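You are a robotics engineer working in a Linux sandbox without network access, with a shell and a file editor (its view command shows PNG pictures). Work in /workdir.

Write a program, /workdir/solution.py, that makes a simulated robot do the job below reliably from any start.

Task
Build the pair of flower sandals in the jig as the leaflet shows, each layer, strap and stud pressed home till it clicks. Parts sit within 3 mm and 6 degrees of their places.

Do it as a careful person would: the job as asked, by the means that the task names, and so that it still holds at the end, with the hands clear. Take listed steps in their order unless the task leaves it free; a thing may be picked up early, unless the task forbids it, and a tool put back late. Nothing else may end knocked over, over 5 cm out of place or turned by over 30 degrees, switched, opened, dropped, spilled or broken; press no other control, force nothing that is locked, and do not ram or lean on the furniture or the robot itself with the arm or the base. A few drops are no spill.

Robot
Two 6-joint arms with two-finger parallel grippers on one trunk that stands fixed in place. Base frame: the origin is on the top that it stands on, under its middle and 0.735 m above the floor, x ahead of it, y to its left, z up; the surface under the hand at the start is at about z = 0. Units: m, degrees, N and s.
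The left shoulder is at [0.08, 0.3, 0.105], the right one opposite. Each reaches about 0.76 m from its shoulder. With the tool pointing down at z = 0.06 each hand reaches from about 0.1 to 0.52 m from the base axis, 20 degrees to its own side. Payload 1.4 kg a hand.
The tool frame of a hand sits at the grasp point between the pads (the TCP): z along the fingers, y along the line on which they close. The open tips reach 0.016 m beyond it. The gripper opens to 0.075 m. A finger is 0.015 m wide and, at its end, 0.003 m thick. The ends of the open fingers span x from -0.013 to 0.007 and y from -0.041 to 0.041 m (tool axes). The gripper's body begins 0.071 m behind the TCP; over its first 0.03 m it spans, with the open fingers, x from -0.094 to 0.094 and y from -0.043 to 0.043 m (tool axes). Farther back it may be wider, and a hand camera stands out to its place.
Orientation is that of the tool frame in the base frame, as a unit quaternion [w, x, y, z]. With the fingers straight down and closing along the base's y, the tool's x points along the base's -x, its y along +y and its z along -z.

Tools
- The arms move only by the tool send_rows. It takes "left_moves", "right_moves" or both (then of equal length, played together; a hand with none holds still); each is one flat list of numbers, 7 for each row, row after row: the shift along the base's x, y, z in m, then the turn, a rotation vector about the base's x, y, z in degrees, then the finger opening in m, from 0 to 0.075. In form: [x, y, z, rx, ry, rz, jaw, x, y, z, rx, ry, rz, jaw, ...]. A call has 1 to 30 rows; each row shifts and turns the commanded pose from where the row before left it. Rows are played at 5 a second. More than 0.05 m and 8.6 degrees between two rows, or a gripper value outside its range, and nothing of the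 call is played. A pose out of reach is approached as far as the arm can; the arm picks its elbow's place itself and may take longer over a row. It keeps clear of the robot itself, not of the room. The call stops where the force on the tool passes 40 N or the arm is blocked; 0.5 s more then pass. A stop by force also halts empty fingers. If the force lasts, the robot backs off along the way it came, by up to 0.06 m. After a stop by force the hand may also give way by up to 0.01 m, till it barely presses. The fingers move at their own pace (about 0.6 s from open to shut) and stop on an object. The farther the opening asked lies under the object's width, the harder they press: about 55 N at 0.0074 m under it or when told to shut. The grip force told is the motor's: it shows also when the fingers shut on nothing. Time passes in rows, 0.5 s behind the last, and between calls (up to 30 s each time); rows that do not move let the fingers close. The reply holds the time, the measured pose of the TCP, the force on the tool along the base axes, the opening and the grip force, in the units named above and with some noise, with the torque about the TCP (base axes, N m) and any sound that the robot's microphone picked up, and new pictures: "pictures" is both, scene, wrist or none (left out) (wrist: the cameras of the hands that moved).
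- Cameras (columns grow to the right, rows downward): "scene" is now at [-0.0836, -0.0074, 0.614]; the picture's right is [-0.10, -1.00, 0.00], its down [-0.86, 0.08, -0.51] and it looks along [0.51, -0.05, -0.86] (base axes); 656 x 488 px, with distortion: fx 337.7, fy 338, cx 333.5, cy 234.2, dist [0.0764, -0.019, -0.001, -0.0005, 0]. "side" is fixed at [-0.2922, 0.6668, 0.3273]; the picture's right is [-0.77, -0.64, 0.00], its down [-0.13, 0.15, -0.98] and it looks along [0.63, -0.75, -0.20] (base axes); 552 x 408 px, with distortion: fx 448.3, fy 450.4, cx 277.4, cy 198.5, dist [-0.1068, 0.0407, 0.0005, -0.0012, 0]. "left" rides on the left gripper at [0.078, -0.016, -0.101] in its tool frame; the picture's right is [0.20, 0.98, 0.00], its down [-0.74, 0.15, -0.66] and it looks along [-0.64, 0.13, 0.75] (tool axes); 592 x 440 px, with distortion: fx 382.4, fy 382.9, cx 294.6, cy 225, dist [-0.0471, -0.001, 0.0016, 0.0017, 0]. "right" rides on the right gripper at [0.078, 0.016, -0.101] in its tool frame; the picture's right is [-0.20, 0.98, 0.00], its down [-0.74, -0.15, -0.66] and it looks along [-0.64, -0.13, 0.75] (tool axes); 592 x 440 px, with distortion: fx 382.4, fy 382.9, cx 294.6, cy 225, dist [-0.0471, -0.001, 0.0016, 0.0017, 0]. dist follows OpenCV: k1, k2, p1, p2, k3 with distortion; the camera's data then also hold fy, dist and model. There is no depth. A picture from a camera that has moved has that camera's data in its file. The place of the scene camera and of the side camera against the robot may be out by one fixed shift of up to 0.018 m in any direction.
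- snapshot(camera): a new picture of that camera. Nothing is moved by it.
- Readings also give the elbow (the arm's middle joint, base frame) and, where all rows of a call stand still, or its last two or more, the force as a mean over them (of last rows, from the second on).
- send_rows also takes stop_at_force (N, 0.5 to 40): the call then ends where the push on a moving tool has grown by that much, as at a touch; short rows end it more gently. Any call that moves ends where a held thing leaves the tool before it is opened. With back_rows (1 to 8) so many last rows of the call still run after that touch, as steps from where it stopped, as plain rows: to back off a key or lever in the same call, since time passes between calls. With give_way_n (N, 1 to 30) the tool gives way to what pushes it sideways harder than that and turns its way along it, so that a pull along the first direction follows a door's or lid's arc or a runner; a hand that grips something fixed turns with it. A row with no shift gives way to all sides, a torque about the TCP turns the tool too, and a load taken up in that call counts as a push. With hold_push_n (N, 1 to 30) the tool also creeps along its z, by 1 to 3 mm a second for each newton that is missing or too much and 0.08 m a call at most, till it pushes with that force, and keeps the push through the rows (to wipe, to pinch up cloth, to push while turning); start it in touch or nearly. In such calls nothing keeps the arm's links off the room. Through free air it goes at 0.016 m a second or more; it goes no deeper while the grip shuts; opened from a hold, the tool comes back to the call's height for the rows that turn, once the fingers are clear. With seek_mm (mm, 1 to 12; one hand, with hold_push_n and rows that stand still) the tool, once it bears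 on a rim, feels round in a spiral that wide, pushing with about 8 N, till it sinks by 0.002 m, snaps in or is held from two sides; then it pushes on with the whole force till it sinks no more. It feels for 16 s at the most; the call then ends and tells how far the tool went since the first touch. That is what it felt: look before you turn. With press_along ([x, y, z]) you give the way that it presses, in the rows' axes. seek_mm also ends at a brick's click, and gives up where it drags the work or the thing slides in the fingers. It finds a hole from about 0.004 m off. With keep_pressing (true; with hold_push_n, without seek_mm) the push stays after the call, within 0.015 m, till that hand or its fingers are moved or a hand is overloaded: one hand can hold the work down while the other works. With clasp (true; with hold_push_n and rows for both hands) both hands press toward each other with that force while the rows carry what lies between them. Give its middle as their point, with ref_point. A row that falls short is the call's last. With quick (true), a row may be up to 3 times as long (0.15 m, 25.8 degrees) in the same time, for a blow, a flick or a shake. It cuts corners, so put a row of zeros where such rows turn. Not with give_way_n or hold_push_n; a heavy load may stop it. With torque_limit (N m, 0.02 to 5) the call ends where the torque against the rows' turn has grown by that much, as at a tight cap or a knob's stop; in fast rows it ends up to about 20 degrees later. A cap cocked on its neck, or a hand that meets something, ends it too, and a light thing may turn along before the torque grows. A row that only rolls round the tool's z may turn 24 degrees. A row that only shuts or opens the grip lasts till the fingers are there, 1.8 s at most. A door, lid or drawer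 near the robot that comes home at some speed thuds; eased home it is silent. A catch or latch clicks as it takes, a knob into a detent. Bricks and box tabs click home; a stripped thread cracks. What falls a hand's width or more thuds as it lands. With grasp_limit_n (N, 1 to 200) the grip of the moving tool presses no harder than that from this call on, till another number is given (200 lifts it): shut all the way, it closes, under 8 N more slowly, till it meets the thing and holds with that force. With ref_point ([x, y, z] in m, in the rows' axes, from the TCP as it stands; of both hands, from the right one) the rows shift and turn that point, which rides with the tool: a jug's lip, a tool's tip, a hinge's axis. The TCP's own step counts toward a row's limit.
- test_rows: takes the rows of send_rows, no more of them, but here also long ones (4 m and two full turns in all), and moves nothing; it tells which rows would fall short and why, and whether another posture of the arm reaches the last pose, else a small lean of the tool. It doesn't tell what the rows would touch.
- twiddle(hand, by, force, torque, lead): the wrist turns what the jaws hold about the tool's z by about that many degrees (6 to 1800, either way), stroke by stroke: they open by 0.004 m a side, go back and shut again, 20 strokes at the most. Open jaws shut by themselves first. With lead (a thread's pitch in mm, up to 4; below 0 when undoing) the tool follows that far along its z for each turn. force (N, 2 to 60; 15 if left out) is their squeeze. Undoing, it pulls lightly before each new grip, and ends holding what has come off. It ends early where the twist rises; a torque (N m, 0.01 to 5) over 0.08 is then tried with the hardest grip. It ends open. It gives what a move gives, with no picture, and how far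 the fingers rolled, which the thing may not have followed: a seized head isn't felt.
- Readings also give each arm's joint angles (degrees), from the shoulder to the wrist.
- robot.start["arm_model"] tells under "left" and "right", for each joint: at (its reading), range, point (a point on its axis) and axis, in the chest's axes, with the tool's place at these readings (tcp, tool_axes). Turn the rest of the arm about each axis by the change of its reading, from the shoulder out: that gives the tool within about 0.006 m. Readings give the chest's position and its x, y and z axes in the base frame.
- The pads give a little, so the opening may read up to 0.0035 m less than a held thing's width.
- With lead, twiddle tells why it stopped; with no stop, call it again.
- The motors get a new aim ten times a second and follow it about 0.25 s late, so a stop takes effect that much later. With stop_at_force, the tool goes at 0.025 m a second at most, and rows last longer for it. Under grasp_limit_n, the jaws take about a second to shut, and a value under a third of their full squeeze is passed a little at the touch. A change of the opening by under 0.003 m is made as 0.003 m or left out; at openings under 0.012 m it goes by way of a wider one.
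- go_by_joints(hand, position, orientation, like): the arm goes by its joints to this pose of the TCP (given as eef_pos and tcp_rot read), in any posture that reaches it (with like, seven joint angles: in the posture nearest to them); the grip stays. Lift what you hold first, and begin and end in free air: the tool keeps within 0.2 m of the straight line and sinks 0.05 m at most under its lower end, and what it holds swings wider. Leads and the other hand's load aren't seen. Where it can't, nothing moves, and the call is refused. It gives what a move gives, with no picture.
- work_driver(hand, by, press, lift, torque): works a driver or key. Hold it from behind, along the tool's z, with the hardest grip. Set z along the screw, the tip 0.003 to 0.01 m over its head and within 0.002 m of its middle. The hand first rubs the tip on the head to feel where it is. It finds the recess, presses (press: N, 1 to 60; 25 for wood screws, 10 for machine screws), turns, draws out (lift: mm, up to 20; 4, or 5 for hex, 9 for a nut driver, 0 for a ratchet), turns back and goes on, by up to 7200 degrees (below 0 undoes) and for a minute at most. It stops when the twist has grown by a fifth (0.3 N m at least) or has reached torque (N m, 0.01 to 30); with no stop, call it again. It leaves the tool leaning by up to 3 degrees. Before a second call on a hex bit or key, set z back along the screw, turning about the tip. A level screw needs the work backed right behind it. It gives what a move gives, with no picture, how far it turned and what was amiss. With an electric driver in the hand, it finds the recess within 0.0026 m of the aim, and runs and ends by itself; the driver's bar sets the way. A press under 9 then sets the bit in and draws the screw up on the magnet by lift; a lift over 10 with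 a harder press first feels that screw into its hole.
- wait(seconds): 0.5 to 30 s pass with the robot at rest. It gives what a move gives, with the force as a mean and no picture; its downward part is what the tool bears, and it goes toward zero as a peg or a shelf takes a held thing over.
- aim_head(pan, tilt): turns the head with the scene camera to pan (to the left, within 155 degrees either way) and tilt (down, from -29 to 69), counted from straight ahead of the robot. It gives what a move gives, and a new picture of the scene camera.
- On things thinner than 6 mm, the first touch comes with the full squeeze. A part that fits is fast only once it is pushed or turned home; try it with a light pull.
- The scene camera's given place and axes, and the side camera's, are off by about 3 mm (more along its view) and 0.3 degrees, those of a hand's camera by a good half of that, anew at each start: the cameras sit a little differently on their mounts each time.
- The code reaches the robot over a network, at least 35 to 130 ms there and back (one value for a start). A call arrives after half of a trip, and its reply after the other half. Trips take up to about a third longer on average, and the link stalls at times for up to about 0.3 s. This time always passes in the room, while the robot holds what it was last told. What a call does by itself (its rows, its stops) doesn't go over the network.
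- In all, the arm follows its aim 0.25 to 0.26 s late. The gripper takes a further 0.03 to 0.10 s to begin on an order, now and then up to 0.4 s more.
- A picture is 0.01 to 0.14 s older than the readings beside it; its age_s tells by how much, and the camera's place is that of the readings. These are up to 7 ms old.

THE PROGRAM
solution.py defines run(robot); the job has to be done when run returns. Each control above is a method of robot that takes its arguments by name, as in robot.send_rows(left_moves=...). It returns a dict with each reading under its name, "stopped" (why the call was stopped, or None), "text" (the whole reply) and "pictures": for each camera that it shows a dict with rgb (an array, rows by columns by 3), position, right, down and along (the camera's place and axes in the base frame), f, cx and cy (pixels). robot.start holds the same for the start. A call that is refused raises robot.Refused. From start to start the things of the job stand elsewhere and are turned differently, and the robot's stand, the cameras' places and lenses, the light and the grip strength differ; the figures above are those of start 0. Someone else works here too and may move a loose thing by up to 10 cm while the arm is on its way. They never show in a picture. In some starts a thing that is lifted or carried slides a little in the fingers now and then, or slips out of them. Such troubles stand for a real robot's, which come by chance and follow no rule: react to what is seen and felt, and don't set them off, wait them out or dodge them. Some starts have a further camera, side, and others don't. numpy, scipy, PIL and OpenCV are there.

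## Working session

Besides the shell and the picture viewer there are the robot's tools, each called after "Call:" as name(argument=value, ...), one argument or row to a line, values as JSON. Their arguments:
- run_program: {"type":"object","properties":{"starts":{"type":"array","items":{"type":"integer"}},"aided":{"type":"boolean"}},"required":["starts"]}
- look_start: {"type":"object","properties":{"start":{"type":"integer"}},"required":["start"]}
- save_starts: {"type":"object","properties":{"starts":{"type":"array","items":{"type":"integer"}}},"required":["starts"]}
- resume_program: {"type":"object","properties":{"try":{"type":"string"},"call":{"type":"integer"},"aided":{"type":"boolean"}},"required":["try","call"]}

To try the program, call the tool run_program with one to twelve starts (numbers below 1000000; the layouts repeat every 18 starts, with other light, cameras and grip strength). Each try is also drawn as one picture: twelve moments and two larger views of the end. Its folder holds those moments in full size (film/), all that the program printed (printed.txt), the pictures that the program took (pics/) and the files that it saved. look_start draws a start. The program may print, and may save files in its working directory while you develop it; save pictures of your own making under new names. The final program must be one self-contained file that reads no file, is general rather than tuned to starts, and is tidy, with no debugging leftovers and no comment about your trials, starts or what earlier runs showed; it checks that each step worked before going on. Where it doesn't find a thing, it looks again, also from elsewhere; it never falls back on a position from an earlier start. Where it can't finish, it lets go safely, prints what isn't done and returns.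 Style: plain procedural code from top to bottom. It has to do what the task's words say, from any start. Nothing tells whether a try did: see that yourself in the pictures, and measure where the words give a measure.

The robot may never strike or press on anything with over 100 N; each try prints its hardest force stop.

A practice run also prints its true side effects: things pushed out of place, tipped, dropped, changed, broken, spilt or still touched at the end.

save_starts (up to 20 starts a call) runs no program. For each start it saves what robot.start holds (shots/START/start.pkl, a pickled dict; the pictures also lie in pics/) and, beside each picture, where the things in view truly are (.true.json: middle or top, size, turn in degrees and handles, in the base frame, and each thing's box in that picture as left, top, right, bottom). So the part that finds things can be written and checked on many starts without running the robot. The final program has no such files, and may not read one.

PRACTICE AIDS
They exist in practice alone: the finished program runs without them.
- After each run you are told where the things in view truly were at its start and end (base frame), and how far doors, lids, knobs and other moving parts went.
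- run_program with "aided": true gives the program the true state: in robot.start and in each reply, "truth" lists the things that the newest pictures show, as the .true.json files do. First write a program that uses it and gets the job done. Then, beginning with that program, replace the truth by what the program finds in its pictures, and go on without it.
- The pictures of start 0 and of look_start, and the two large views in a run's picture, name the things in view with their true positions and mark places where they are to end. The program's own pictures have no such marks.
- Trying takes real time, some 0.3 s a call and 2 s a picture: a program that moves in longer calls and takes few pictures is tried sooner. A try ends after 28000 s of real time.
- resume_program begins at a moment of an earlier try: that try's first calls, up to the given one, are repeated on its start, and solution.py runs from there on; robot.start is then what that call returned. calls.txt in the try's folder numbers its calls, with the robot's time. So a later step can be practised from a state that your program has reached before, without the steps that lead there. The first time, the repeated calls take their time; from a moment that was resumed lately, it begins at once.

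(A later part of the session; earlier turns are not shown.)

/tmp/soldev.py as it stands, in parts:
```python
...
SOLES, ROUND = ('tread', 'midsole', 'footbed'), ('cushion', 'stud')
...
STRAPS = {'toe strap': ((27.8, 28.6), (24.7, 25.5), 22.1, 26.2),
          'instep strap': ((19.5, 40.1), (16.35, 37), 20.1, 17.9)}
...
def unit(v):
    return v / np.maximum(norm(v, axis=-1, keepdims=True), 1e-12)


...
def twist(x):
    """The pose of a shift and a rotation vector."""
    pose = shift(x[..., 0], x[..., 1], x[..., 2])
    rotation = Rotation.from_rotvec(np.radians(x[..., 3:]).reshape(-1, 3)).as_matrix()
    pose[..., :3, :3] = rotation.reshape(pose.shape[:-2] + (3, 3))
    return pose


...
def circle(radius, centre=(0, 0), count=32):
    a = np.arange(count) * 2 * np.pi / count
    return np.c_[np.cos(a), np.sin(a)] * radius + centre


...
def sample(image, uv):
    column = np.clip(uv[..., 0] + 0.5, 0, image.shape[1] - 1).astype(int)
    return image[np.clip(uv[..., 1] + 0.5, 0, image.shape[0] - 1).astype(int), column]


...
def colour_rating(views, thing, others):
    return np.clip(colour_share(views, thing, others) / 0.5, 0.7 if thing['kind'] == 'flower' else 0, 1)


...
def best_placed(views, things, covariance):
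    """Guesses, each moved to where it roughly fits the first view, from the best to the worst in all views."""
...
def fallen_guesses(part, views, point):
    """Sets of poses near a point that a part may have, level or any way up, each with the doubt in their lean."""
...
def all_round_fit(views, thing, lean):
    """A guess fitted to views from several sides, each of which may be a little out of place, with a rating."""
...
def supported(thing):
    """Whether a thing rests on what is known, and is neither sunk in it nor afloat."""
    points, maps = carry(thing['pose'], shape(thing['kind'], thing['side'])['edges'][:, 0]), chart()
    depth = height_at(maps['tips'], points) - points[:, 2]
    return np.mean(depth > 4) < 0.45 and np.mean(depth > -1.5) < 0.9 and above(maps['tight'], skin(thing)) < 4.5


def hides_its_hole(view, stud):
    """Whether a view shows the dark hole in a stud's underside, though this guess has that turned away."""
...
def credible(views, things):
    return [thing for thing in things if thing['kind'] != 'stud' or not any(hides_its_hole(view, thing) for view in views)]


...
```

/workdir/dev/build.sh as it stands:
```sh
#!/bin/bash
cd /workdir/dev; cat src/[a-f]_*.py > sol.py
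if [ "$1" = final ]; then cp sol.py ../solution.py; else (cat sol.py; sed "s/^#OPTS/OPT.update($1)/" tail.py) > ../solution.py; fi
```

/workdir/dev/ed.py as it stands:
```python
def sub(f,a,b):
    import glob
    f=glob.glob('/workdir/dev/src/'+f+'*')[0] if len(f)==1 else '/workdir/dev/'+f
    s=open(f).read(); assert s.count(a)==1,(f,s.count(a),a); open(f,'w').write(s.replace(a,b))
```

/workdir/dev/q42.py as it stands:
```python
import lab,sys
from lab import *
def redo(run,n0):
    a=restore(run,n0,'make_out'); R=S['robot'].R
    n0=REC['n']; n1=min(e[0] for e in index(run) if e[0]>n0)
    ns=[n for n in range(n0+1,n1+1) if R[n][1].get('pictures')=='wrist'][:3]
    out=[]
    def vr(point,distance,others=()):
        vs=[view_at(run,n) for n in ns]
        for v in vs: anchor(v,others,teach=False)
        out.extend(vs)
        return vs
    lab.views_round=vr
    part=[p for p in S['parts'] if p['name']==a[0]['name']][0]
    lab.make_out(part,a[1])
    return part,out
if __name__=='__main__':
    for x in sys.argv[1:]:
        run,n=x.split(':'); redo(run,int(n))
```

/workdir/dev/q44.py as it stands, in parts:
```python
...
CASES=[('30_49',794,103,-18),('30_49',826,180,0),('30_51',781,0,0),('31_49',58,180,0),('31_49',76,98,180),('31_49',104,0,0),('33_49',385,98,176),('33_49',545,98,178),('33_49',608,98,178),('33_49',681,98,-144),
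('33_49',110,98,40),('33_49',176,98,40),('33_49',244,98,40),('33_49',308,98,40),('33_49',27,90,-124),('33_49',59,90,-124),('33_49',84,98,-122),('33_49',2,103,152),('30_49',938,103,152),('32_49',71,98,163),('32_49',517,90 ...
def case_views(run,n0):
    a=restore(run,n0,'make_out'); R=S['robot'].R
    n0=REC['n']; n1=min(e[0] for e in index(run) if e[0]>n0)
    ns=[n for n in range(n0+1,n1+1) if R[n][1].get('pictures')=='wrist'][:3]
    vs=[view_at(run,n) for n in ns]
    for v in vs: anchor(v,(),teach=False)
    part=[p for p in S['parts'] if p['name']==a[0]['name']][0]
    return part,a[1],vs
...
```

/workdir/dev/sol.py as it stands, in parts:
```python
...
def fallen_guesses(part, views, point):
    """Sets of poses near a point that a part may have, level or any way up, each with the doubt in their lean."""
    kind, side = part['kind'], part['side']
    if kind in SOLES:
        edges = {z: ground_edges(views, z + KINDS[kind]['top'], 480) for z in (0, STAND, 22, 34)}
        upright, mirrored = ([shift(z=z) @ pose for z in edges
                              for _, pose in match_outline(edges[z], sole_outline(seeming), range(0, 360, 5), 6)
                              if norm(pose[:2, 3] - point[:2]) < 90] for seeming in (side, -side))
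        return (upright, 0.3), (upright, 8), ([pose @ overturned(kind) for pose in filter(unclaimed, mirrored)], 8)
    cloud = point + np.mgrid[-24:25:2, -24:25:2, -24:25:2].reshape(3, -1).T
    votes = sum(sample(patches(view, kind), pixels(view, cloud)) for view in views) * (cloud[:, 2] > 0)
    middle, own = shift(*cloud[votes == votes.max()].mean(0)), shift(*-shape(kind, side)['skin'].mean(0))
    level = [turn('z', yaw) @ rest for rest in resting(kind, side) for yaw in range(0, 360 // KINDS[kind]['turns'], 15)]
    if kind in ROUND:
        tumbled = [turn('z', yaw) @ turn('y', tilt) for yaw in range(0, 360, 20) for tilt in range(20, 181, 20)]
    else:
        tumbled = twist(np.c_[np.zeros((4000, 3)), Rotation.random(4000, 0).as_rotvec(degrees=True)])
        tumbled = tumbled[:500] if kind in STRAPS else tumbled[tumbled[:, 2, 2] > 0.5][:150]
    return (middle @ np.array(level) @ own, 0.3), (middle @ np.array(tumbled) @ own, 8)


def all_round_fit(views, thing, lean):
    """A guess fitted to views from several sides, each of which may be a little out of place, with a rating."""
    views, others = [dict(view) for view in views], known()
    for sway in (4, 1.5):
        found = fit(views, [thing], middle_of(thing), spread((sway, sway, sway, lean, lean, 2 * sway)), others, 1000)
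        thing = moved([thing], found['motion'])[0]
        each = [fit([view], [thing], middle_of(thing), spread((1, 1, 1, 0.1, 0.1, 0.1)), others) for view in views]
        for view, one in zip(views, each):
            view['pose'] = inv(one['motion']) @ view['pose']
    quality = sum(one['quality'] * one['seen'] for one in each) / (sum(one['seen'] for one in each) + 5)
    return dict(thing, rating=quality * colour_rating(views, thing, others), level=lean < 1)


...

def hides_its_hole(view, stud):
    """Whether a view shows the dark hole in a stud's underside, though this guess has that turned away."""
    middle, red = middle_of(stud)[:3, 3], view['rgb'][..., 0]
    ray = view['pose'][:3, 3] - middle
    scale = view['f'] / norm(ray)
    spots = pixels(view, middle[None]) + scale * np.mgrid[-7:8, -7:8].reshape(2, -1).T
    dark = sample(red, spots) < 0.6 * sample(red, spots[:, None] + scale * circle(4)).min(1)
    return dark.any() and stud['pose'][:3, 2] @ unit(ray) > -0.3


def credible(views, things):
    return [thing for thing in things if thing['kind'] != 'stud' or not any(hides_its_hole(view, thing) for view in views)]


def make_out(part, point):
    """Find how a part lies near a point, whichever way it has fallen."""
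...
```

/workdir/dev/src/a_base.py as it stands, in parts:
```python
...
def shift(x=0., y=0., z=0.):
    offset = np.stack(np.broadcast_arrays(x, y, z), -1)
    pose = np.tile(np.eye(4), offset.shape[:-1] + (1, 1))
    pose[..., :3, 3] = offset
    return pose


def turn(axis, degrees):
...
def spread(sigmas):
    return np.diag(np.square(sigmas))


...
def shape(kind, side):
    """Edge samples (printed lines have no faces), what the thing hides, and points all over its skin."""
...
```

View /workdir/view/a.png

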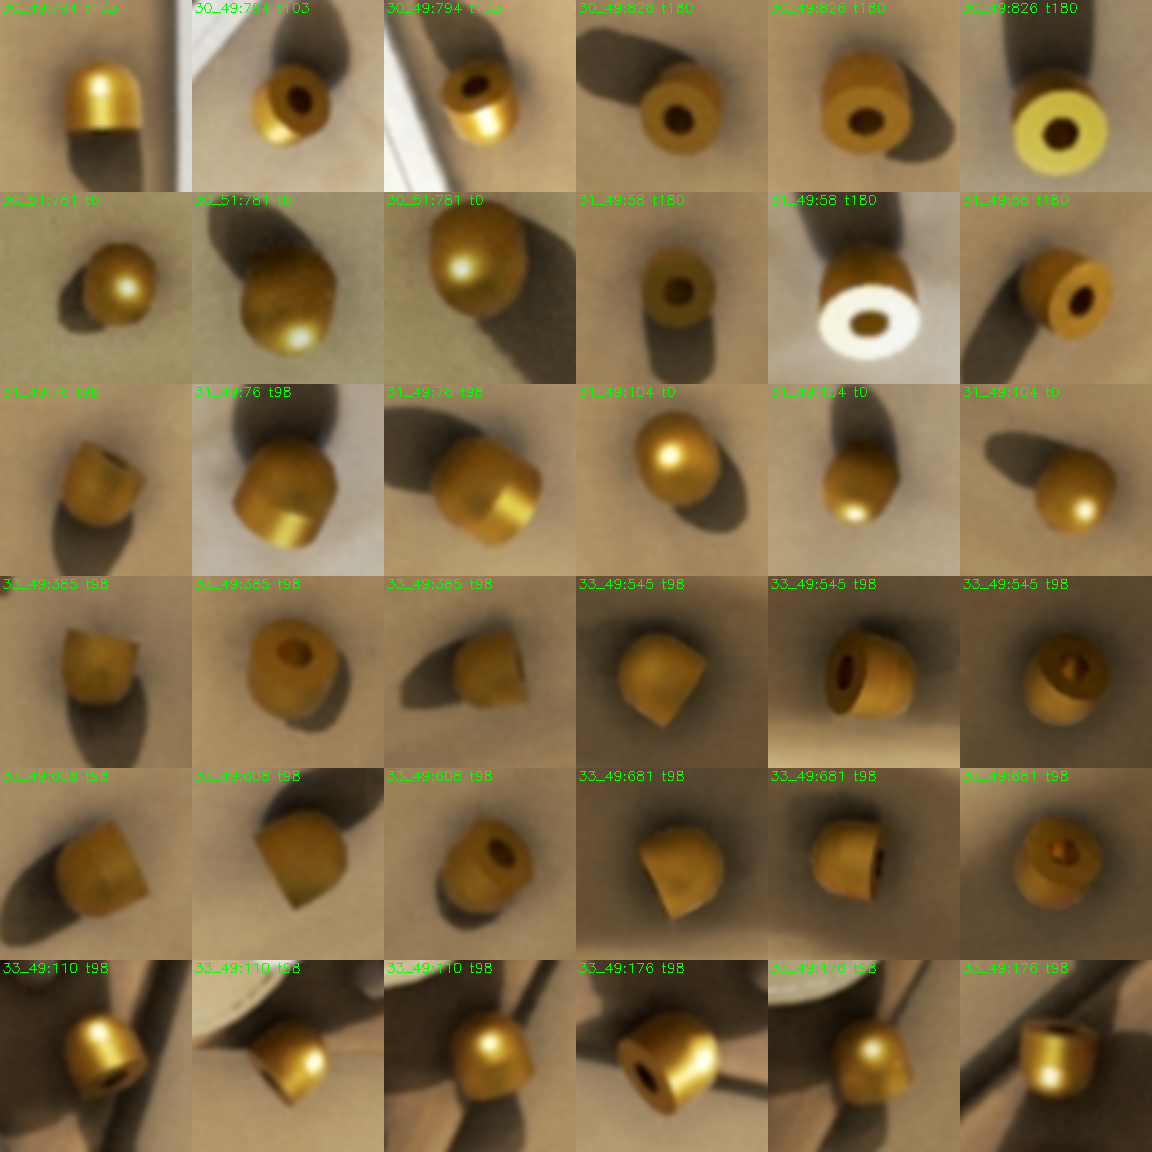

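```bash
cd /workdir/dev && sed -n 345,352p src/a_base.py; cat > q45.py <<'E'
from q44 import *
lab.note=lambda *a:None
import time
for run,n,tilt,yaw in CASES:
    part,point,vs=case_views(run,n)
    t0=time.time()
    sets=fallen_guesses(part,vs,point)
    own=shift(*-shape('stud',part['side'])['skin'].mean(0)); middle=sets[0][0][0]@inv(own)
    rots=[np.eye(4),turn('y',180)]+[turn('z',y)@turn('y',97) for y in range(0,360,20)]
    things=[dict(part,pose=middle@r@own) for r in rots]
    things=best_placed(vs,things,spread((3,3,2,2,2,3)))
    G=[all_round_fit(vs,t,3) for t in things]
    cr=[bool(credible(vs,[g])) for g in G]
    def d(g):
        z=g['pose'][:3,2]; return f"{g['rating']:.2f} t{np.degrees(np.arccos(z[2])):.0f} y{np.degrees(np.arctan2(z[1],z[0])):.0f}"+('' if supported(g) else ' F')+('' if credible(vs,[g]) else ' H')
    G.sort(key=lambda g:-g['rating'])
    print(run,n,'truth',tilt,'|',' | '.join(d(g) for g in G[:4]),'| up',[d(g) for g in G if g['pose'][2,2]>0.9][:1],f'{time.time()-t0:.0f}s')
E
python q45.py
```

```text
def small_shape(kind):
    if kind == 'cushion':
        return [lathe([(12.3, 0), (12.3, 11.1), (10.4, 13)], count=40, upright=4)], solid([circle(12.3)], 0, 11.1)
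    if kind == 'stud':
        dome = [(6.9 * np.cos(a), 6.5 + 5.7 * np.sin(a)) for a in np.linspace(0, 1.45, 7)]
        mouth = lathe([(2.6, 0), (2.6, 3)], count=24, hole=True)[:24]
        return [lathe([(6.9, 0)] + dome, count=32, upright=2), mouth], solid([circle(6.9)], 0, 6.5)
    a = np.arange(60) * np.pi / 30
30_49 794 truth 103 | 0.78 t101 y86 | 0.77 t100 y84 | 0.75 t100 y84 | 0.73 t99 y94 | up ['0.57 t1 y21 H'] 6s
30_49 826 truth 180 | 0.94 t5 y116 F H | 0.94 t179 y-81 | 0.63 t94 y164 H | 0.63 t95 y143 H | up ['0.94 t5 y116 F H'] 7s
30_51 781 truth 0 | 0.86 t1 y-124 | 0.67 t99 y77 | 0.57 t94 y149 | 0.55 t171 y-75 | up ['0.86 t1 y-124'] 6s
31_49 58 truth 180 | 0.93 t180 y-65 | 0.90 t2 y83 H | 0.63 t95 y-157 H | 0.61 t98 y-78 H | up ['0.90 t2 y83 H'] 6s
31_49 76 truth 98 | 0.86 t95 y-88 | 0.85 t97 y-87 | 0.83 t97 y-88 | 0.62 t2 y-56 | up ['0.62 t2 y-56'] 5s
31_49 104 truth 0 | 0.86 t2 y-103 | 0.56 t95 y167 | 0.54 t99 y-98 | 0.54 t100 y87 | up ['0.86 t2 y-103'] 5s
33_49 385 truth 98 | 0.86 t99 y-91 | 0.86 t99 y-91 | 0.85 t99 y-91 | 0.78 t99 y-97 | up ['0.74 t4 y-111'] 5s
33_49 545 truth 98 | 0.90 t98 y-89 | 0.90 t98 y-89 | 0.90 t99 y-89 | 0.84 t97 y-94 | up ['0.68 t3 y-134'] 5s
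33_49 608 truth 98 | 0.91 t97 y-89 | 0.90 t97 y-89 | 0.82 t99 y-94 | 0.73 t98 y-83 | up ['0.63 t6 y-129 H'] 5s
33_49 681 truth 98 | 0.84 t96 y-51 H | 0.83 t97 y-54 | 0.75 t93 y-61 | 0.70 t3 y157 | up ['0.70 t3 y157'] 4s
33_49 110 truth 98 | 0.70 t97 y132 | 0.69 t97 y132 | 0.64 t97 y129 | 0.61 t100 y-52 | up ['0.58 t3 y112'] 5s
33_49 176 truth 98 | 0.77 t97 y133 | 0.75 t97 y133 | 0.74 t97 y130 | 0.65 t96 y138 | up ['0.59 t6 y-80 H'] 5s
33_49 244 truth 98 | 0.72 t95 y132 | 0.72 t96 y133 | 0.58 t4 y-157 | 0.55 t91 y143 | up ['0.58 t4 y-157'] 6s
33_49 308 truth 98 | 0.73 t97 y133 | 0.73 t98 y132 | 0.68 t98 y130 | 0.53 t1 y90 H | up ['0.53 t1 y90 H'] 5s
33_49 27 truth 90 | 0.74 t6 y38 H | 0.73 t90 y148 H | 0.65 t100 y70 | 0.62 t94 y45 | up ['0.74 t6 y38 H'] 4s
33_49 59 truth 90 | 0.90 t88 y146 H | 0.89 t87 y147 H | 0.74 t89 y162 H | 0.72 t97 y60 | up ['0.53 t2 y42 H'] 4s
33_49 84 truth 98 | 0.92 t94 y147 H | 0.92 t94 y146 H | 0.92 t95 y141 | 0.72 t96 y94 | up ['0.70 t5 y20 H'] 4s
33_49 2 truth 103 | 0.84 t101 y-130 H | 0.77 t99 y-133 H | 0.73 t8 y-179 H | 0.72 t97 y-139 H | up ['0.73 t8 y-179 H'] 4s
30_49 938 truth 103 | 0.85 t102 y-130 | 0.84 t102 y-130 H | 0.69 t94 y138 H | 0.68 t95 y126 H | up ['0.61 t4 y75 H'] 4s
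32_49 71 truth 98 | 0.83 t94 y-133 F H | 0.83 t94 y-133 F H | 0.61 t94 y81 | 0.60 t97 y-107 F | up ['0.56 t2 y-143'] 5s
32_49 517 truth 90 | 0.76 t95 y-140 H | 0.70 t95 y-144 H | 0.69 t94 y-123 F H | 0.62 t97 y-167 H | up ['0.55 t3 y106'] 4s
```

```bash
cd /workdir/dev && cp -r src src_033 && python - <<'E'
from ed import *
sub('d','''    """Sets of poses near a point that a part may have, level or any way up, each with the doubt in their lean."""''','''    """Sets of poses near a point that a part may have, at rest or any way up, each with the doubt in their lean."""''')
sub('d','''    if kind in ROUND:
        tumbled = [turn('z', yaw) @ turn('y', tilt) for yaw in range(0, 360, 20) for tilt in range(20, 181, 20)]
    else:
        tumbled = twist(np.c_[np.zeros((4000, 3)), Rotation.random(4000, 0).as_rotvec(degrees=True)])
        tumbled = tumbled[:500] if kind in STRAPS else tumbled[tumbled[:, 2, 2] > 0.5][:150]
    return (middle @ np.array(level) @ own, 0.3), (middle @ np.array(tumbled) @ own, 8)
''','''    if kind in ROUND:
        tumbled = [turn('z', yaw) @ turn('y', tilt) for yaw in range(0, 360, 20) for tilt in range(20, 181, 20)]
    else:
        tumbled = twist(np.c_[np.zeros((4000, 3)), Rotation.random(4000, 0).as_rotvec(degrees=True)])
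        tumbled = tumbled[:500] if kind in STRAPS else tumbled[tumbled[:, 2, 2] > 0.5][:150]
    sets = [(level, 0.3), (tumbled, 8)]
    if kind == 'stud':
        sets += [([turn('y', 180)], 3)] + [([turn('z', yaw) @ turn('y', 97)], 3) for yaw in range(0, 360, 20)]
    return [(middle @ np.array(poses) @ own, lean) for poses, lean in sets]
''')
sub('d',"colour_rating(views, thing, others), level=lean < 1)","colour_rating(views, thing, others), level=lean < 5)")
sub('d','''def hides_its_hole(view, stud):
    """Whether a view shows the dark hole in a stud's underside, though this guess has that turned away."""''','''def shows_a_hole(view, stud):
    """Whether a view shows the dark hole in a stud's underside."""''')
sub('d','''    ray = view['pose'][:3, 3] - middle
    scale = view['f'] / norm(ray)
''','''    scale = view['f'] / norm(view['pose'][:3, 3] - middle)
''')
sub('d','''    dark = sample(red, spots) < 0.6 * sample(red, spots[:, None] + scale * circle(4)).min(1)
    return dark.any() and stud['pose'][:3, 2] @ unit(ray) > -0.3
''','''    return (sample(red, spots) < 0.6 * sample(red, spots[:, None] + scale * circle(4)).min(1)).any()
''')
sub('d','''def credible(views, things):
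    return [thing for thing in things if thing['kind'] != 'stud' or not any(hides_its_hole(view, thing) for view in views)]
''','''def credible(views, things):
    """The guesses, but for those of an upright stud whose hole is in sight."""
    return [thing for thing in things
            if thing['kind'] != 'stud' or thing['pose'][2, 2] < 0.5 or not any(shows_a_hole(view, thing) for view in views)]
''')
E
./build.sh; cat > q46.py <<'E'
from q44 import *
import q42
out=[]
lab.note=lambda *a: out.append(' '.join(map(str,a)))
for run,n,tilt,yaw in CASES:
    out.clear(); part,_=q42.redo(run,n); z=part['pose'][:3,2]
    print(run,n,'truth',tilt,yaw,'LOST' if part['lost'] else f"t{np.degrees(np.arccos(z[2])):.0f} y{np.degrees(np.arctan2(z[1],z[0])):.0f}",out[-1].split()[-1])
E
python q46.py; awk '/^def deliver/,0' src/f_do.py
```

```text
30_49 794 truth 103 -18 t101 y89 7s
30_49 826 truth 180 0 t179 y-82 8s
30_51 781 truth 0 0 t0 y-165 9s
31_49 58 truth 180 0 t179 y-80 8s
31_49 76 truth 98 180 t97 y-88 8s
31_49 104 truth 0 0 t0 y-145 7s
33_49 385 truth 98 176 t99 y-91 8s
33_49 545 truth 98 178 t98 y-89 8s
33_49 608 truth 98 178 t97 y-89 7s
33_49 681 truth 98 -144 t96 y-56 8s
33_49 110 truth 98 40 t96 y134 8s
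33_49 176 truth 98 40 t97 y133 8s
33_49 244 truth 98 40 t95 y132 8s
33_49 308 truth 98 40 t98 y132 8s
33_49 27 truth 90 -124 t96 y149 7s
33_49 59 truth 90 -124 t87 y147 8s
33_49 84 truth 98 -122 t94 y146 7s
33_49 2 truth 103 152 t101 y-131 7s
30_49 938 truth 103 152 t102 y-130 7s
32_49 71 truth 98 163 t73 y118 7s
32_49 517 truth 90 -128 t94 y-141 7s
def deliver():
    """Take the held part to its seat or, if this grip won't do for that, to the best spot for a regrasp."""
    held = S['held']
    part, turns = held['part'], KINDS[held['part']['kind']]['turns']
    poses = held['release'] @ inv(held['pose'])
    price = effort(held['hand'], poses, held['opening'], chart(part), 1.5) + np.minimum(held['to_go'], 50)
    price += 0.001 * norm(poses[:, :3, 3] - tool(held['hand'])[:3, 3], axis=1)
    if not held['seating']:
        price[:turns] = np.inf
    best = np.argmin(price)
    if not np.isfinite(price[best]):
        put_down(shift(z=1) @ part['pose'], part['pose'])
    elif best < turns:
        seat(turn('z', best * 360 / turns))
    else:
        put_down(held['release'][best], held['rest'][best])


def back_off():
    """After trouble: open an empty hand, and lift it clear."""
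    hand = S['working']
    try:
        if not S['held']:
            set_fingers(hand, max(S['opening'][hand], min(75, round(gape(hand)) + 14)))
        if room(hand, joints(hand), gape(hand), chart()) < 25:
            go(hand, backed(tool(hand), 25), 6, 2, strict=False)
    except Trouble as trouble:
        print(trouble)


def persist(step, *arguments):
    """Take a step, and after trouble take it again."""
    for _ in range(8):
        try:
            return step(*arguments)
        except Trouble as trouble:
            print(trouble)
            S['mishaps'].append(tool(S['working']))
            back_off()
            if S['held']:
                S['held']['troubles'] += 1
                S['held']['seating'] &= S['held']['troubles'] < 2
    raise Trouble('giving up')


def fit_part(part):
    for _ in range(7):
        if not S['held']:
            if part['lost']:
                search(part)
            way = next_move(part)
            if not way:
                shove(part)
                continue
            pick(way)
        deliver()
        if part['home']:
            return
    raise Trouble(f"the {part['name']} gets no nearer to its seat")


def nudge(part, motion):
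    """Move a part that is home by a small motion."""
    way = plan(part) or plan(part, 8)
    if not way:
        raise Trouble(f"the {part['name']} cannot be reached")
    go(way['hand'], motion @ take_hold(way), 0.6, 4)
    let_go(way)


def true_up(side):
    """Measure a finished sandal. Centre it between the pins and turn its flower back, if the work has moved them."""
    parts = {part['kind']: part for part in sandal(side)}
    for _ in range(5):
        if S['held']:
            let_go(S['held'])
        for part in parts.values():
            part.update(pose=seat_pose(part), lost=False)
        pivot, places = parts['footbed']['pose'], np.array([part['pose'][:3, 3] for part in parts.values()])
        views = views_round(pivot[:3, 3], 230, known()[1:])
        whole = fit(views, sandal(side), pivot, spread((2, 2, 0.5, 0.3, 0.3, 2)), [S['jig'], *sandal(-side)], 1000)
        motion = slid(pivot, whole['motion'] @ pivot) @ inv(pivot)
        for part in parts.values():
            part['pose'] = motion @ part['pose']
        flower, axis = parts['flower'], origin(parts['flower']['pose'])
        others = [thing for thing in known() if thing is not flower]
        petals = fit(views, [flower], axis, spread((0.8, 0.8, 0.5, 0.5, 0.5, 18)), others, 1000)
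        flower['pose'] = flower['pose'] @ turn('z', petals['twist'][5])
        yaw = (untwist(flower['pose'])[5] + 36) % 72 - 36
        if whole['quality'] > 0.4 and norm(carry(motion, places) - places, axis=1).max() > 1.7:
            nudge(parts['footbed'], inv(motion))
        elif petals['quality'] > 0.5 and abs(yaw) > 4:
            nudge(flower, axis @ turn('z', -yaw) @ inv(axis))
        else:
            return


# ---------------------------------------------------------------- the job

def set_up(robot):
    S.update(robot=robot, now=dict(robot.start), rng=np.random.default_rng(0), base=shift(-300, 160),
             errors={hand: ERROR_MEAN.copy() for hand in SIDES}, lessons={hand: [] for hand in SIDES},
             opening={hand: 75 for hand in SIDES}, came={hand: [PARKED] for hand in SIDES},
             barred={hand: [] for hand in SIDES}, jig=dict(kind='jig', side=1, pose=np.eye(4), home=True),
             stands=[], mishaps=[], held=None, clicked=False, working='left', surveyed=False)
    S['error covariance'] = {hand: spread(ERROR_SPREAD) for hand in SIDES}
    S['parts'] = [dict(kind=kind, side=side, name=f'{name} {kind}', pose=None, lost=True, fallen=False,
                       home=False, level=True, misses=0)
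                  for kind in KINDS for name, side in SIDES.items()]
    S['mount'] = {hand: find_mount(hand, [robot.start['pictures'][hand]]) for hand in SIDES}
    S['blank'] = {hand: hand_view(hand, robot.start['pictures'][hand]) for hand in SIDES}


def raise_arms():
    for hand in SIDES:
        poses = links(np.linspace(joints(hand), PARKED, 24))[-1]
        command(hand, np.vstack([offset(a, b) for a, b in zip(poses, poses[1:])] + [STILL]))


def take_stock():
    """Calibrate both arms at the jig and find the parts."""
    views = {hand: calibrate(hand) for hand in SIDES}
    S['hands'] = [hand for hand in SIDES if len(views[hand]) > 3]
    if not S['hands']:
        raise Trouble('the hand cameras cannot make out the jig')
    views = [view for hand in S['hands'] for view in views[hand]] + survey(table_points())
    S['surveyed'] = True
    for view in views:
        refresh(view)
    identify(views, SOLES)
    learn_from_soles(views)
    identify(views, KINDS)
    if any(part['lost'] for part in S['parts']):
        views = survey(table_points())
        identify(views, KINDS)
        for part in S['parts']:
            if part['lost']:
                follow_leads(part, views)


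def stand_down():
    """Put down what is still held, and take the hands away."""
    if S['held'] and S['held']['troubles'] < 12:
        S['held']['seating'] = False
        deliver()
    if S['held']:
        for _ in range(3):
            push(S['working'], 3)
        let_go(S['held'])
    travel(S['working'], PARKED)


def run(robot):
    set_up(robot)
    try:
        raise_arms()
        find_jig()
        S['bench'] = bench_heights()
        persist(take_stock)
        for part in S['parts']:
            persist(fit_part, part)
        for side in SIDES.values():
            persist(true_up, side)
    except Trouble as trouble:
        print(trouble)
    try:
        if 'bench' in S:
            persist(stand_down)
    except Trouble as trouble:
        print(trouble)
    undone = [part['name'] for part in S['parts'] if not part['home']]
    print('Not done: ' + ', '.join(undone) if undone else 'Both sandals are built.')
```

```bash
cd /workdir/dev && python - <<'E'
from ed import *
sub('f','''    for _ in range(8):
        try:
            return step(*arguments)''','''    for _ in range(TRIES):
        try:
            return step(*arguments)''')
sub('f',"S['held']['troubles'] < 12:","S['held']['troubles'] < TRIES + 4:")
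E
sed -n 1,75p src/a_base.py; grep -l "made out" /workdir/runs/0{25,26,27,28,29,30}*/trace.txt | while read f; do d=$(basename $(dirname $f)); awk -v d=$d '/make_out .* stud/{f=0;next} /make_out/{f=1;n=$1;k=$5} /made out/ && f{print d, n, k, $0}' $f; done | sed -E 's/ +/ /g' | sed -E 's/ [0-9]+ [0-9.]+ made out \[[^]]*\]//; s/ z \[.*//; s/truth \[[^]]*\]/T/; s/_start/_/' | cut -c1-100
```

```text
"""Build the pair of flower sandals in the jig, in the order of the leaflet.

The head camera finds the jig, and views of the jig calibrate both arms. The hand cameras find the
parts by fitting their known shapes to edges in the pictures. Each part is picked up, regrasped on
the table where it has to be turned, lined up with its seat by sight, pressed home and checked.

Lengths are in mm and angles in degrees. Poses are 4 x 4 matrices in the jig's frame: its origin is
on the table under the jig's middle, and the toes point along x.
"""
from functools import lru_cache
from itertools import product

import cv2
import numpy as np
from numpy.linalg import inv, norm
from scipy.interpolate import CubicSpline
from scipy.spatial.transform import Rotation

SIDES = {'left': 1, 'right': -1}

# The leaflet's steps. on, seat: what carries the part, and its place there on the left sandal.
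# entry: how far above its seat it begins to engage. turns: how many ways round it fits.
# width: the opening of the fingers on it. top: its height where it can be pressed.
KINDS = {
    'tread': dict(on='jig', seat=(0, 45.56, 14), entry=8, click=False, turns=1, width=50, top=7.6),
    'midsole': dict(on='tread', seat=(0, 0, 8), entry=6, click=True, turns=1, width=52.6, top=12.4),
    'cushion': dict(on='midsole', seat=(-48, 0.5, 6.8), entry=6, click=False, turns=24, width=23, top=13),
    'footbed': dict(on='midsole', seat=(0, 0, 13), entry=7, click=True, turns=1, width=52, top=7),
    'toe strap': dict(on='footbed', seat=(28, 0.28, 7), entry=6, click=True, turns=1, width=54, top=41.5),
    'instep strap': dict(on='footbed', seat=(-15, 2.88, 7), entry=6, click=True, turns=1, width=37.5, top=40),
    'flower': dict(on='toe strap', seat=(0, 0, 29.7), entry=12, click=False, turns=5, width=29, top=5.6),
    'stud': dict(on='toe strap', seat=(0, 0, 36.2), entry=5.5, click=True, turns=24, width=13, top=12.2),
}
SOLES, ROUND = ('tread', 'midsole', 'footbed'), ('cushion', 'stud')
SQUEEZED = {'tread': 0.925, 'midsole': 0.68}  # about the share of its width that a soft part keeps in the grip

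# Straps: outer and inner (half span, height), width along the foot, half the distance of the tabs.
STRAPS = {'toe strap': ((27.8, 28.6), (24.7, 25.5), 22.1, 26.2),
          'instep strap': ((19.5, 40.1), (16.35, 37), 20.1, 17.9)}
TAB, STAGGER, STAND = 6, 4, 12  # a tab's length, its lead along the foot, the height of a footbed's stand

SOLE_OUTLINE = np.array([
    (-75.0, 0.3), (-73.6, -7.8), (-69.0, -14.6), (-62.2, -19.4), (-54.6, -22.4), (-46.5, -24.2),
    (-38.3, -24.9), (-30.0, -24.3), (-21.9, -22.8), (-13.7, -21.5), (-5.5, -22.5), (2.3, -25.1),
    (9.9, -28.3), (17.7, -31.1), (25.8, -32.8), (34.1, -33.1), (42.3, -32.4), (50.5, -31.2),
    (58.5, -29.2), (66.0, -25.8), (72.2, -20.3), (75.4, -12.8), (75.9, -4.6), (73.9, 3.4),
    (69.3, 10.3), (63.3, 16.0), (56.8, 21.0), (49.8, 25.5), (42.5, 29.4), (34.8, 32.3),
    (26.7, 33.8), (18.4, 33.4), (10.3, 32.1), (2.2, 30.2), (-5.9, 28.6), (-14.1, 27.5),
    (-22.4, 27.3), (-30.6, 27.3), (-38.9, 26.7), (-47.1, 25.5), (-55.1, 23.4), (-62.7, 20.2),
    (-69.4, 15.4), (-73.7, 8.4)])
JIG_SIZE, SANDAL_TOP = (94.8, 99.5, 14), 42
JIG_PINS = [(72.8, 60.2), (73.5, 18.3), (-72.1, 65.9), (-70.9, 25.2),
            (75.6, -20.4), (70.5, -62.5), (-72.1, -26.3), (-70.9, -67.0)]

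# The bench round the jig, as boxes (x from, x to, y from, y to, height) to keep clear of.
WALL = -447
FURNITURE = [(-500, 700, -700, WALL, 900), (440, 700, -700, 900, 900), (-62, 40, 408, 480, 20),
             (-62, 95, 414, 480, 90), (150, 232, 380, 560, 20), (-300, 700, 525, 900, 155)]
LEAFLETS = [(240, -211, 211), (240, 363, 900)]  # x of the foot, y from, y to; they lean back 1 in 2
TABLE = (-320, 400, -450, 450)

# A finger's sections along the tool's z: z, x by the camera, x away from it, y inside, y outside at both.
FINGER = np.array([[-72, 7, -62, 4, 27, 22], [-57.3, 6.9, -60, 3.6, 26.5, 20], [-26.7, 7.4, -42.1, 1.8, 13.3, 8],
                   [-11.7, 6.9, -28.3, 0.8, 7.6, 4], [2.6, 6.8, -15.6, 0, 5.1, 2.5], [15.5, 6.6, -4.2, 0.2, 3, 2]])
TIP = np.array([1.5, 0, 15.5])
BACK = 35  # how far from a grasp the hand comes and goes in a straight line

FOOT, SHOULDER, UPPER, FORE, WRIST, TOOL = (60, 300), (20, 105.2), 264, (-60, 245), 74, (44, 166.3)
JOINT_LOW, JOINT_HIGH = np.array([-140, -88, 2, -88, -88, -118]), np.array([140, 118, 175, 88, 88, 118])
PARKED = np.array([0., -25, 62, 70, 0, 0])

# An arm's errors: six joint offsets, two wrist sags, its foot's shift and lean, the tool's shift and lean.
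ERROR_MEAN = np.array([0] * 6 + [0.55] * 2 + [0] * 10)
ERROR_SPREAD = np.array([1.2, 1.2, 1.2, 3, 3, 3, 0.2, 0.2, 15, 15, 4, 0.7, 0.7, 0.7, 0.7, 0.7, 0.2, 0.2])
PLAY = (0.6, 0.6, 0.6, 0.15, 0.15, 0.15)  # what no calibration foretells
025_36 383 toe tilt 91 level True T yaw 164.0 tilt 91
025_36 414 toe tilt 91 level True T yaw 173.0 tilt 91
025_36 448 toe tilt 0 level True T yaw 57.0 tilt 0
025_40 158 midsole tilt 14 level False T yaw 0.0 tilt 14
027_44 331 footbed 339 624.1 made out LOST T yaw -60.0 tilt 180
027_44 348 footbed 355 672.5 made out LOST T yaw -60.0 tilt 180
027_44 362 footbed 368 708.8 made out LOST T yaw -60.0 tilt 180
027_44 382 footbed 388 761.3 made out LOST T yaw -60.0 tilt 180
027_44 431 footbed 439 878.5 made out LOST T yaw -60.0 tilt 180
027_44 485 footbed 492 1013.0 made out LOST T yaw -60.0 tilt 180
027_44 538 footbed 545 1134.2 made out LOST T yaw -60.0 tilt 180
027_44 600 footbed 606 1272.1 made out LOST T yaw -60.0 tilt 180
027_44 673 footbed 681 1432.7 made out LOST 10s
027_44 727 footbed 735 1558.8 made out LOST 8s
027_44 784 footbed 791 1679.6 made out LOST 11s
027_44 836 footbed 843 1797.6 made out LOST 12s
028_44 0 footbed 8 624.4 made out LOST T yaw -60.0 tilt 180
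028_44 12 footbed tilt 180 level False T yaw -60.0 tilt 180
028_44 39 footbed tilt 180 level False T yaw -61.0 tilt 180
028_44 66 footbed tilt 0 level True T yaw -5.0 tilt 0
029_41 20 tread tilt 180 level False T yaw -97.0 tilt 180
029_41 48 midsole tilt 178 level False T yaw -57.0 tilt 178
029_41 80 tread tilt 1 level True T yaw 28.0 tilt 0
029_41 206 midsole tilt 0 level True T yaw -19.0 tilt 0
030_46 83 tread tilt 0 level True T yaw -122.0 tilt 0
030_46 133 tread tilt 0 level True T yaw -1.0 tilt 0
030_46 190 midsole tilt 0 level True T yaw 35.0 tilt 0
030_46 321 cushion tilt 0 level True T yaw -83.0 tilt 0
030_46 409 footbed tilt 0 level True T yaw 4.0 tilt 0
030_46 465 toe tilt 91 level True T yaw -55.0 tilt 91
030_46 493 toe tilt 0 level True T yaw -72.0 tilt 0
030_46 611 instep tilt 108 level False T yaw 79.0 tilt 107
030_46 652 instep tilt 91 level True T yaw 60.0 tilt 91
030_46 683 instep tilt 0 level True T yaw -98.0 tilt 0
030_46 778 instep tilt 0 level True T yaw -101.0 tilt 0
030_47 97 tread tilt 17 level False T yaw -17.0 tilt 17
030_47 555 toe tilt 91 level True T yaw -133.0 tilt 91
030_47 586 toe tilt 91 level True T yaw 121.0 tilt 91
030_47 618 toe tilt 0 level True T yaw -173.0 tilt 0
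030_47 673 instep tilt 91 level True T yaw -117.0 tilt 91
030_47 704 instep tilt 0 level True T yaw 140.0 tilt 0
030_48 91 tread tilt 0 level True T yaw -1.0 tilt 0
030_48 138 tread tilt 0 level True T yaw 1.0 tilt 0
030_48 185 midsole tilt 13 level False T yaw 0.0 tilt 14
030_48 312 cushion tilt 0 level True T yaw 133.0 tilt 0
030_48 398 footbed tilt 0 level True T yaw -2.0 tilt 0
030_48 455 toe tilt 91 level True T yaw 6.0 tilt 91
030_48 481 toe tilt 91 level True T yaw -13.0 tilt 91
030_48 509 toe tilt 91 level True T yaw -42.0 tilt 91
030_48 541 toe tilt 1 level True T yaw -108.0 tilt 0
030_48 704 instep tilt 108 level False T yaw 64.0 tilt 107
030_48 733 instep tilt 91 level True T yaw 80.0 tilt 91
030_48 767 instep tilt 0 level True T yaw 31.0 tilt 0
030_48 851 instep 857 1804.2 made out LOST T yaw -135.0 tilt 0
030_48 857 instep tilt 0 level True T yaw -135.0 tilt 0
030_49 90 tread tilt 0 level True T yaw -3.0 tilt 0
030_49 203 midsole tilt 0 level True T yaw -1.0 tilt 0
030_49 325 footbed tilt 0 level True T yaw -3.0 tilt 0
030_49 384 footbed tilt 17 level False T yaw 0.0 tilt 16
030_49 587 instep tilt 91 level True T yaw -88.0 tilt 91
030_50 92 tread tilt 16 level False T yaw -45.0 tilt 16
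030_50 223 midsole tilt 15 level False T yaw -2.0 tilt 15
030_50 338 cushion tilt 1 level True T yaw 6.0 tilt 0
030_50 426 footbed tilt 0 level True T yaw 14.0 tilt 0
030_50 629 instep tilt 91 level True T yaw -47.0 tilt 91
030_50 660 instep tilt 0 level True T yaw -74.0 tilt 0
030_51 150 midsole tilt 25 level False T yaw -6.0 tilt 25
030_51 177 midsole tilt 0 level True T yaw 36.0 tilt 0grep: /workdir/runs/026*/trace.txt: No such file or directory
```

```bash
cd /workdir/dev && python - <<'E'
from ed import *
sub('a','''SIDES = {'left': 1, 'right': -1}
''','''SIDES = {'left': 1, 'right': -1}
TRIES = 12  # for each step
''')
E
grep -n -B2 -A22 "drops" tail.py | head -60; ./build.sh "drops={'stud':0.6,'flower':0.5,'cushion':0.4}" && grep -n "^OPT" ../solution.py
```

```text
169-def command(hand, rows, strict=True, **options):
170-    held = S['held']
171:    if OPT.get('drops') and held and DROP['travel'] and held['part']['name'] not in DROP['done'] and len(rows) > 2:
172-        rng = DROP['rng'] = DROP['rng'] or np.random.default_rng(int(1e6 * abs(S['base'][0, 3])) % 9999 + OPT.get('seed', 0))
173-        DROP['done'].add(held['part']['name'])
174:        if rng.random() < OPT['drops'].get(held['part']['kind'], 0):
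175-            k = rng.integers(1, len(rows) - 1)
176-            note('DROP', held['part']['name'], k, len(rows))
177-            flat = np.c_[rows[:, :3] / 1000, rows[:, 3:], np.where(np.arange(len(rows)) < k, 0, held['opening']) / 1000][:k + 2]
178-            S['now'].update(S['robot'].send_rows(**{hand + '_moves': flat[-30:].ravel().tolist()}))
179-            S['opening'][hand] = held['opening']
180-            held['part'].update(lost=True, fallen=True, pose=tool(hand) @ held['pose'])
181-            S['held'] = None
182-            raise Trouble('drop ' + held['part']['name'])
183-    return _command(hand, rows, strict, **options)
184-
185-
186-def flip(part):
187-    fake = dict(part, side=-part['side'], pose=part['pose'] @ overturned(part['kind']), fallen=False)
188-    part['lost'] = True
189-    S['parts'].append(fake)
190-    while fake['pose'][2, 2] < 0:
191-        pick(plan(fake)); deliver()
192-    S['parts'].pop()
193-    part.update(pose=fake['pose'] @ overturned(part['kind']), fallen=True)
194-    persist(search, part)
195-
196-
2027:OPT = dict()
2028:OPT.update(drops={'stud':0.6,'flower':0.5,'cushion':0.4})
```

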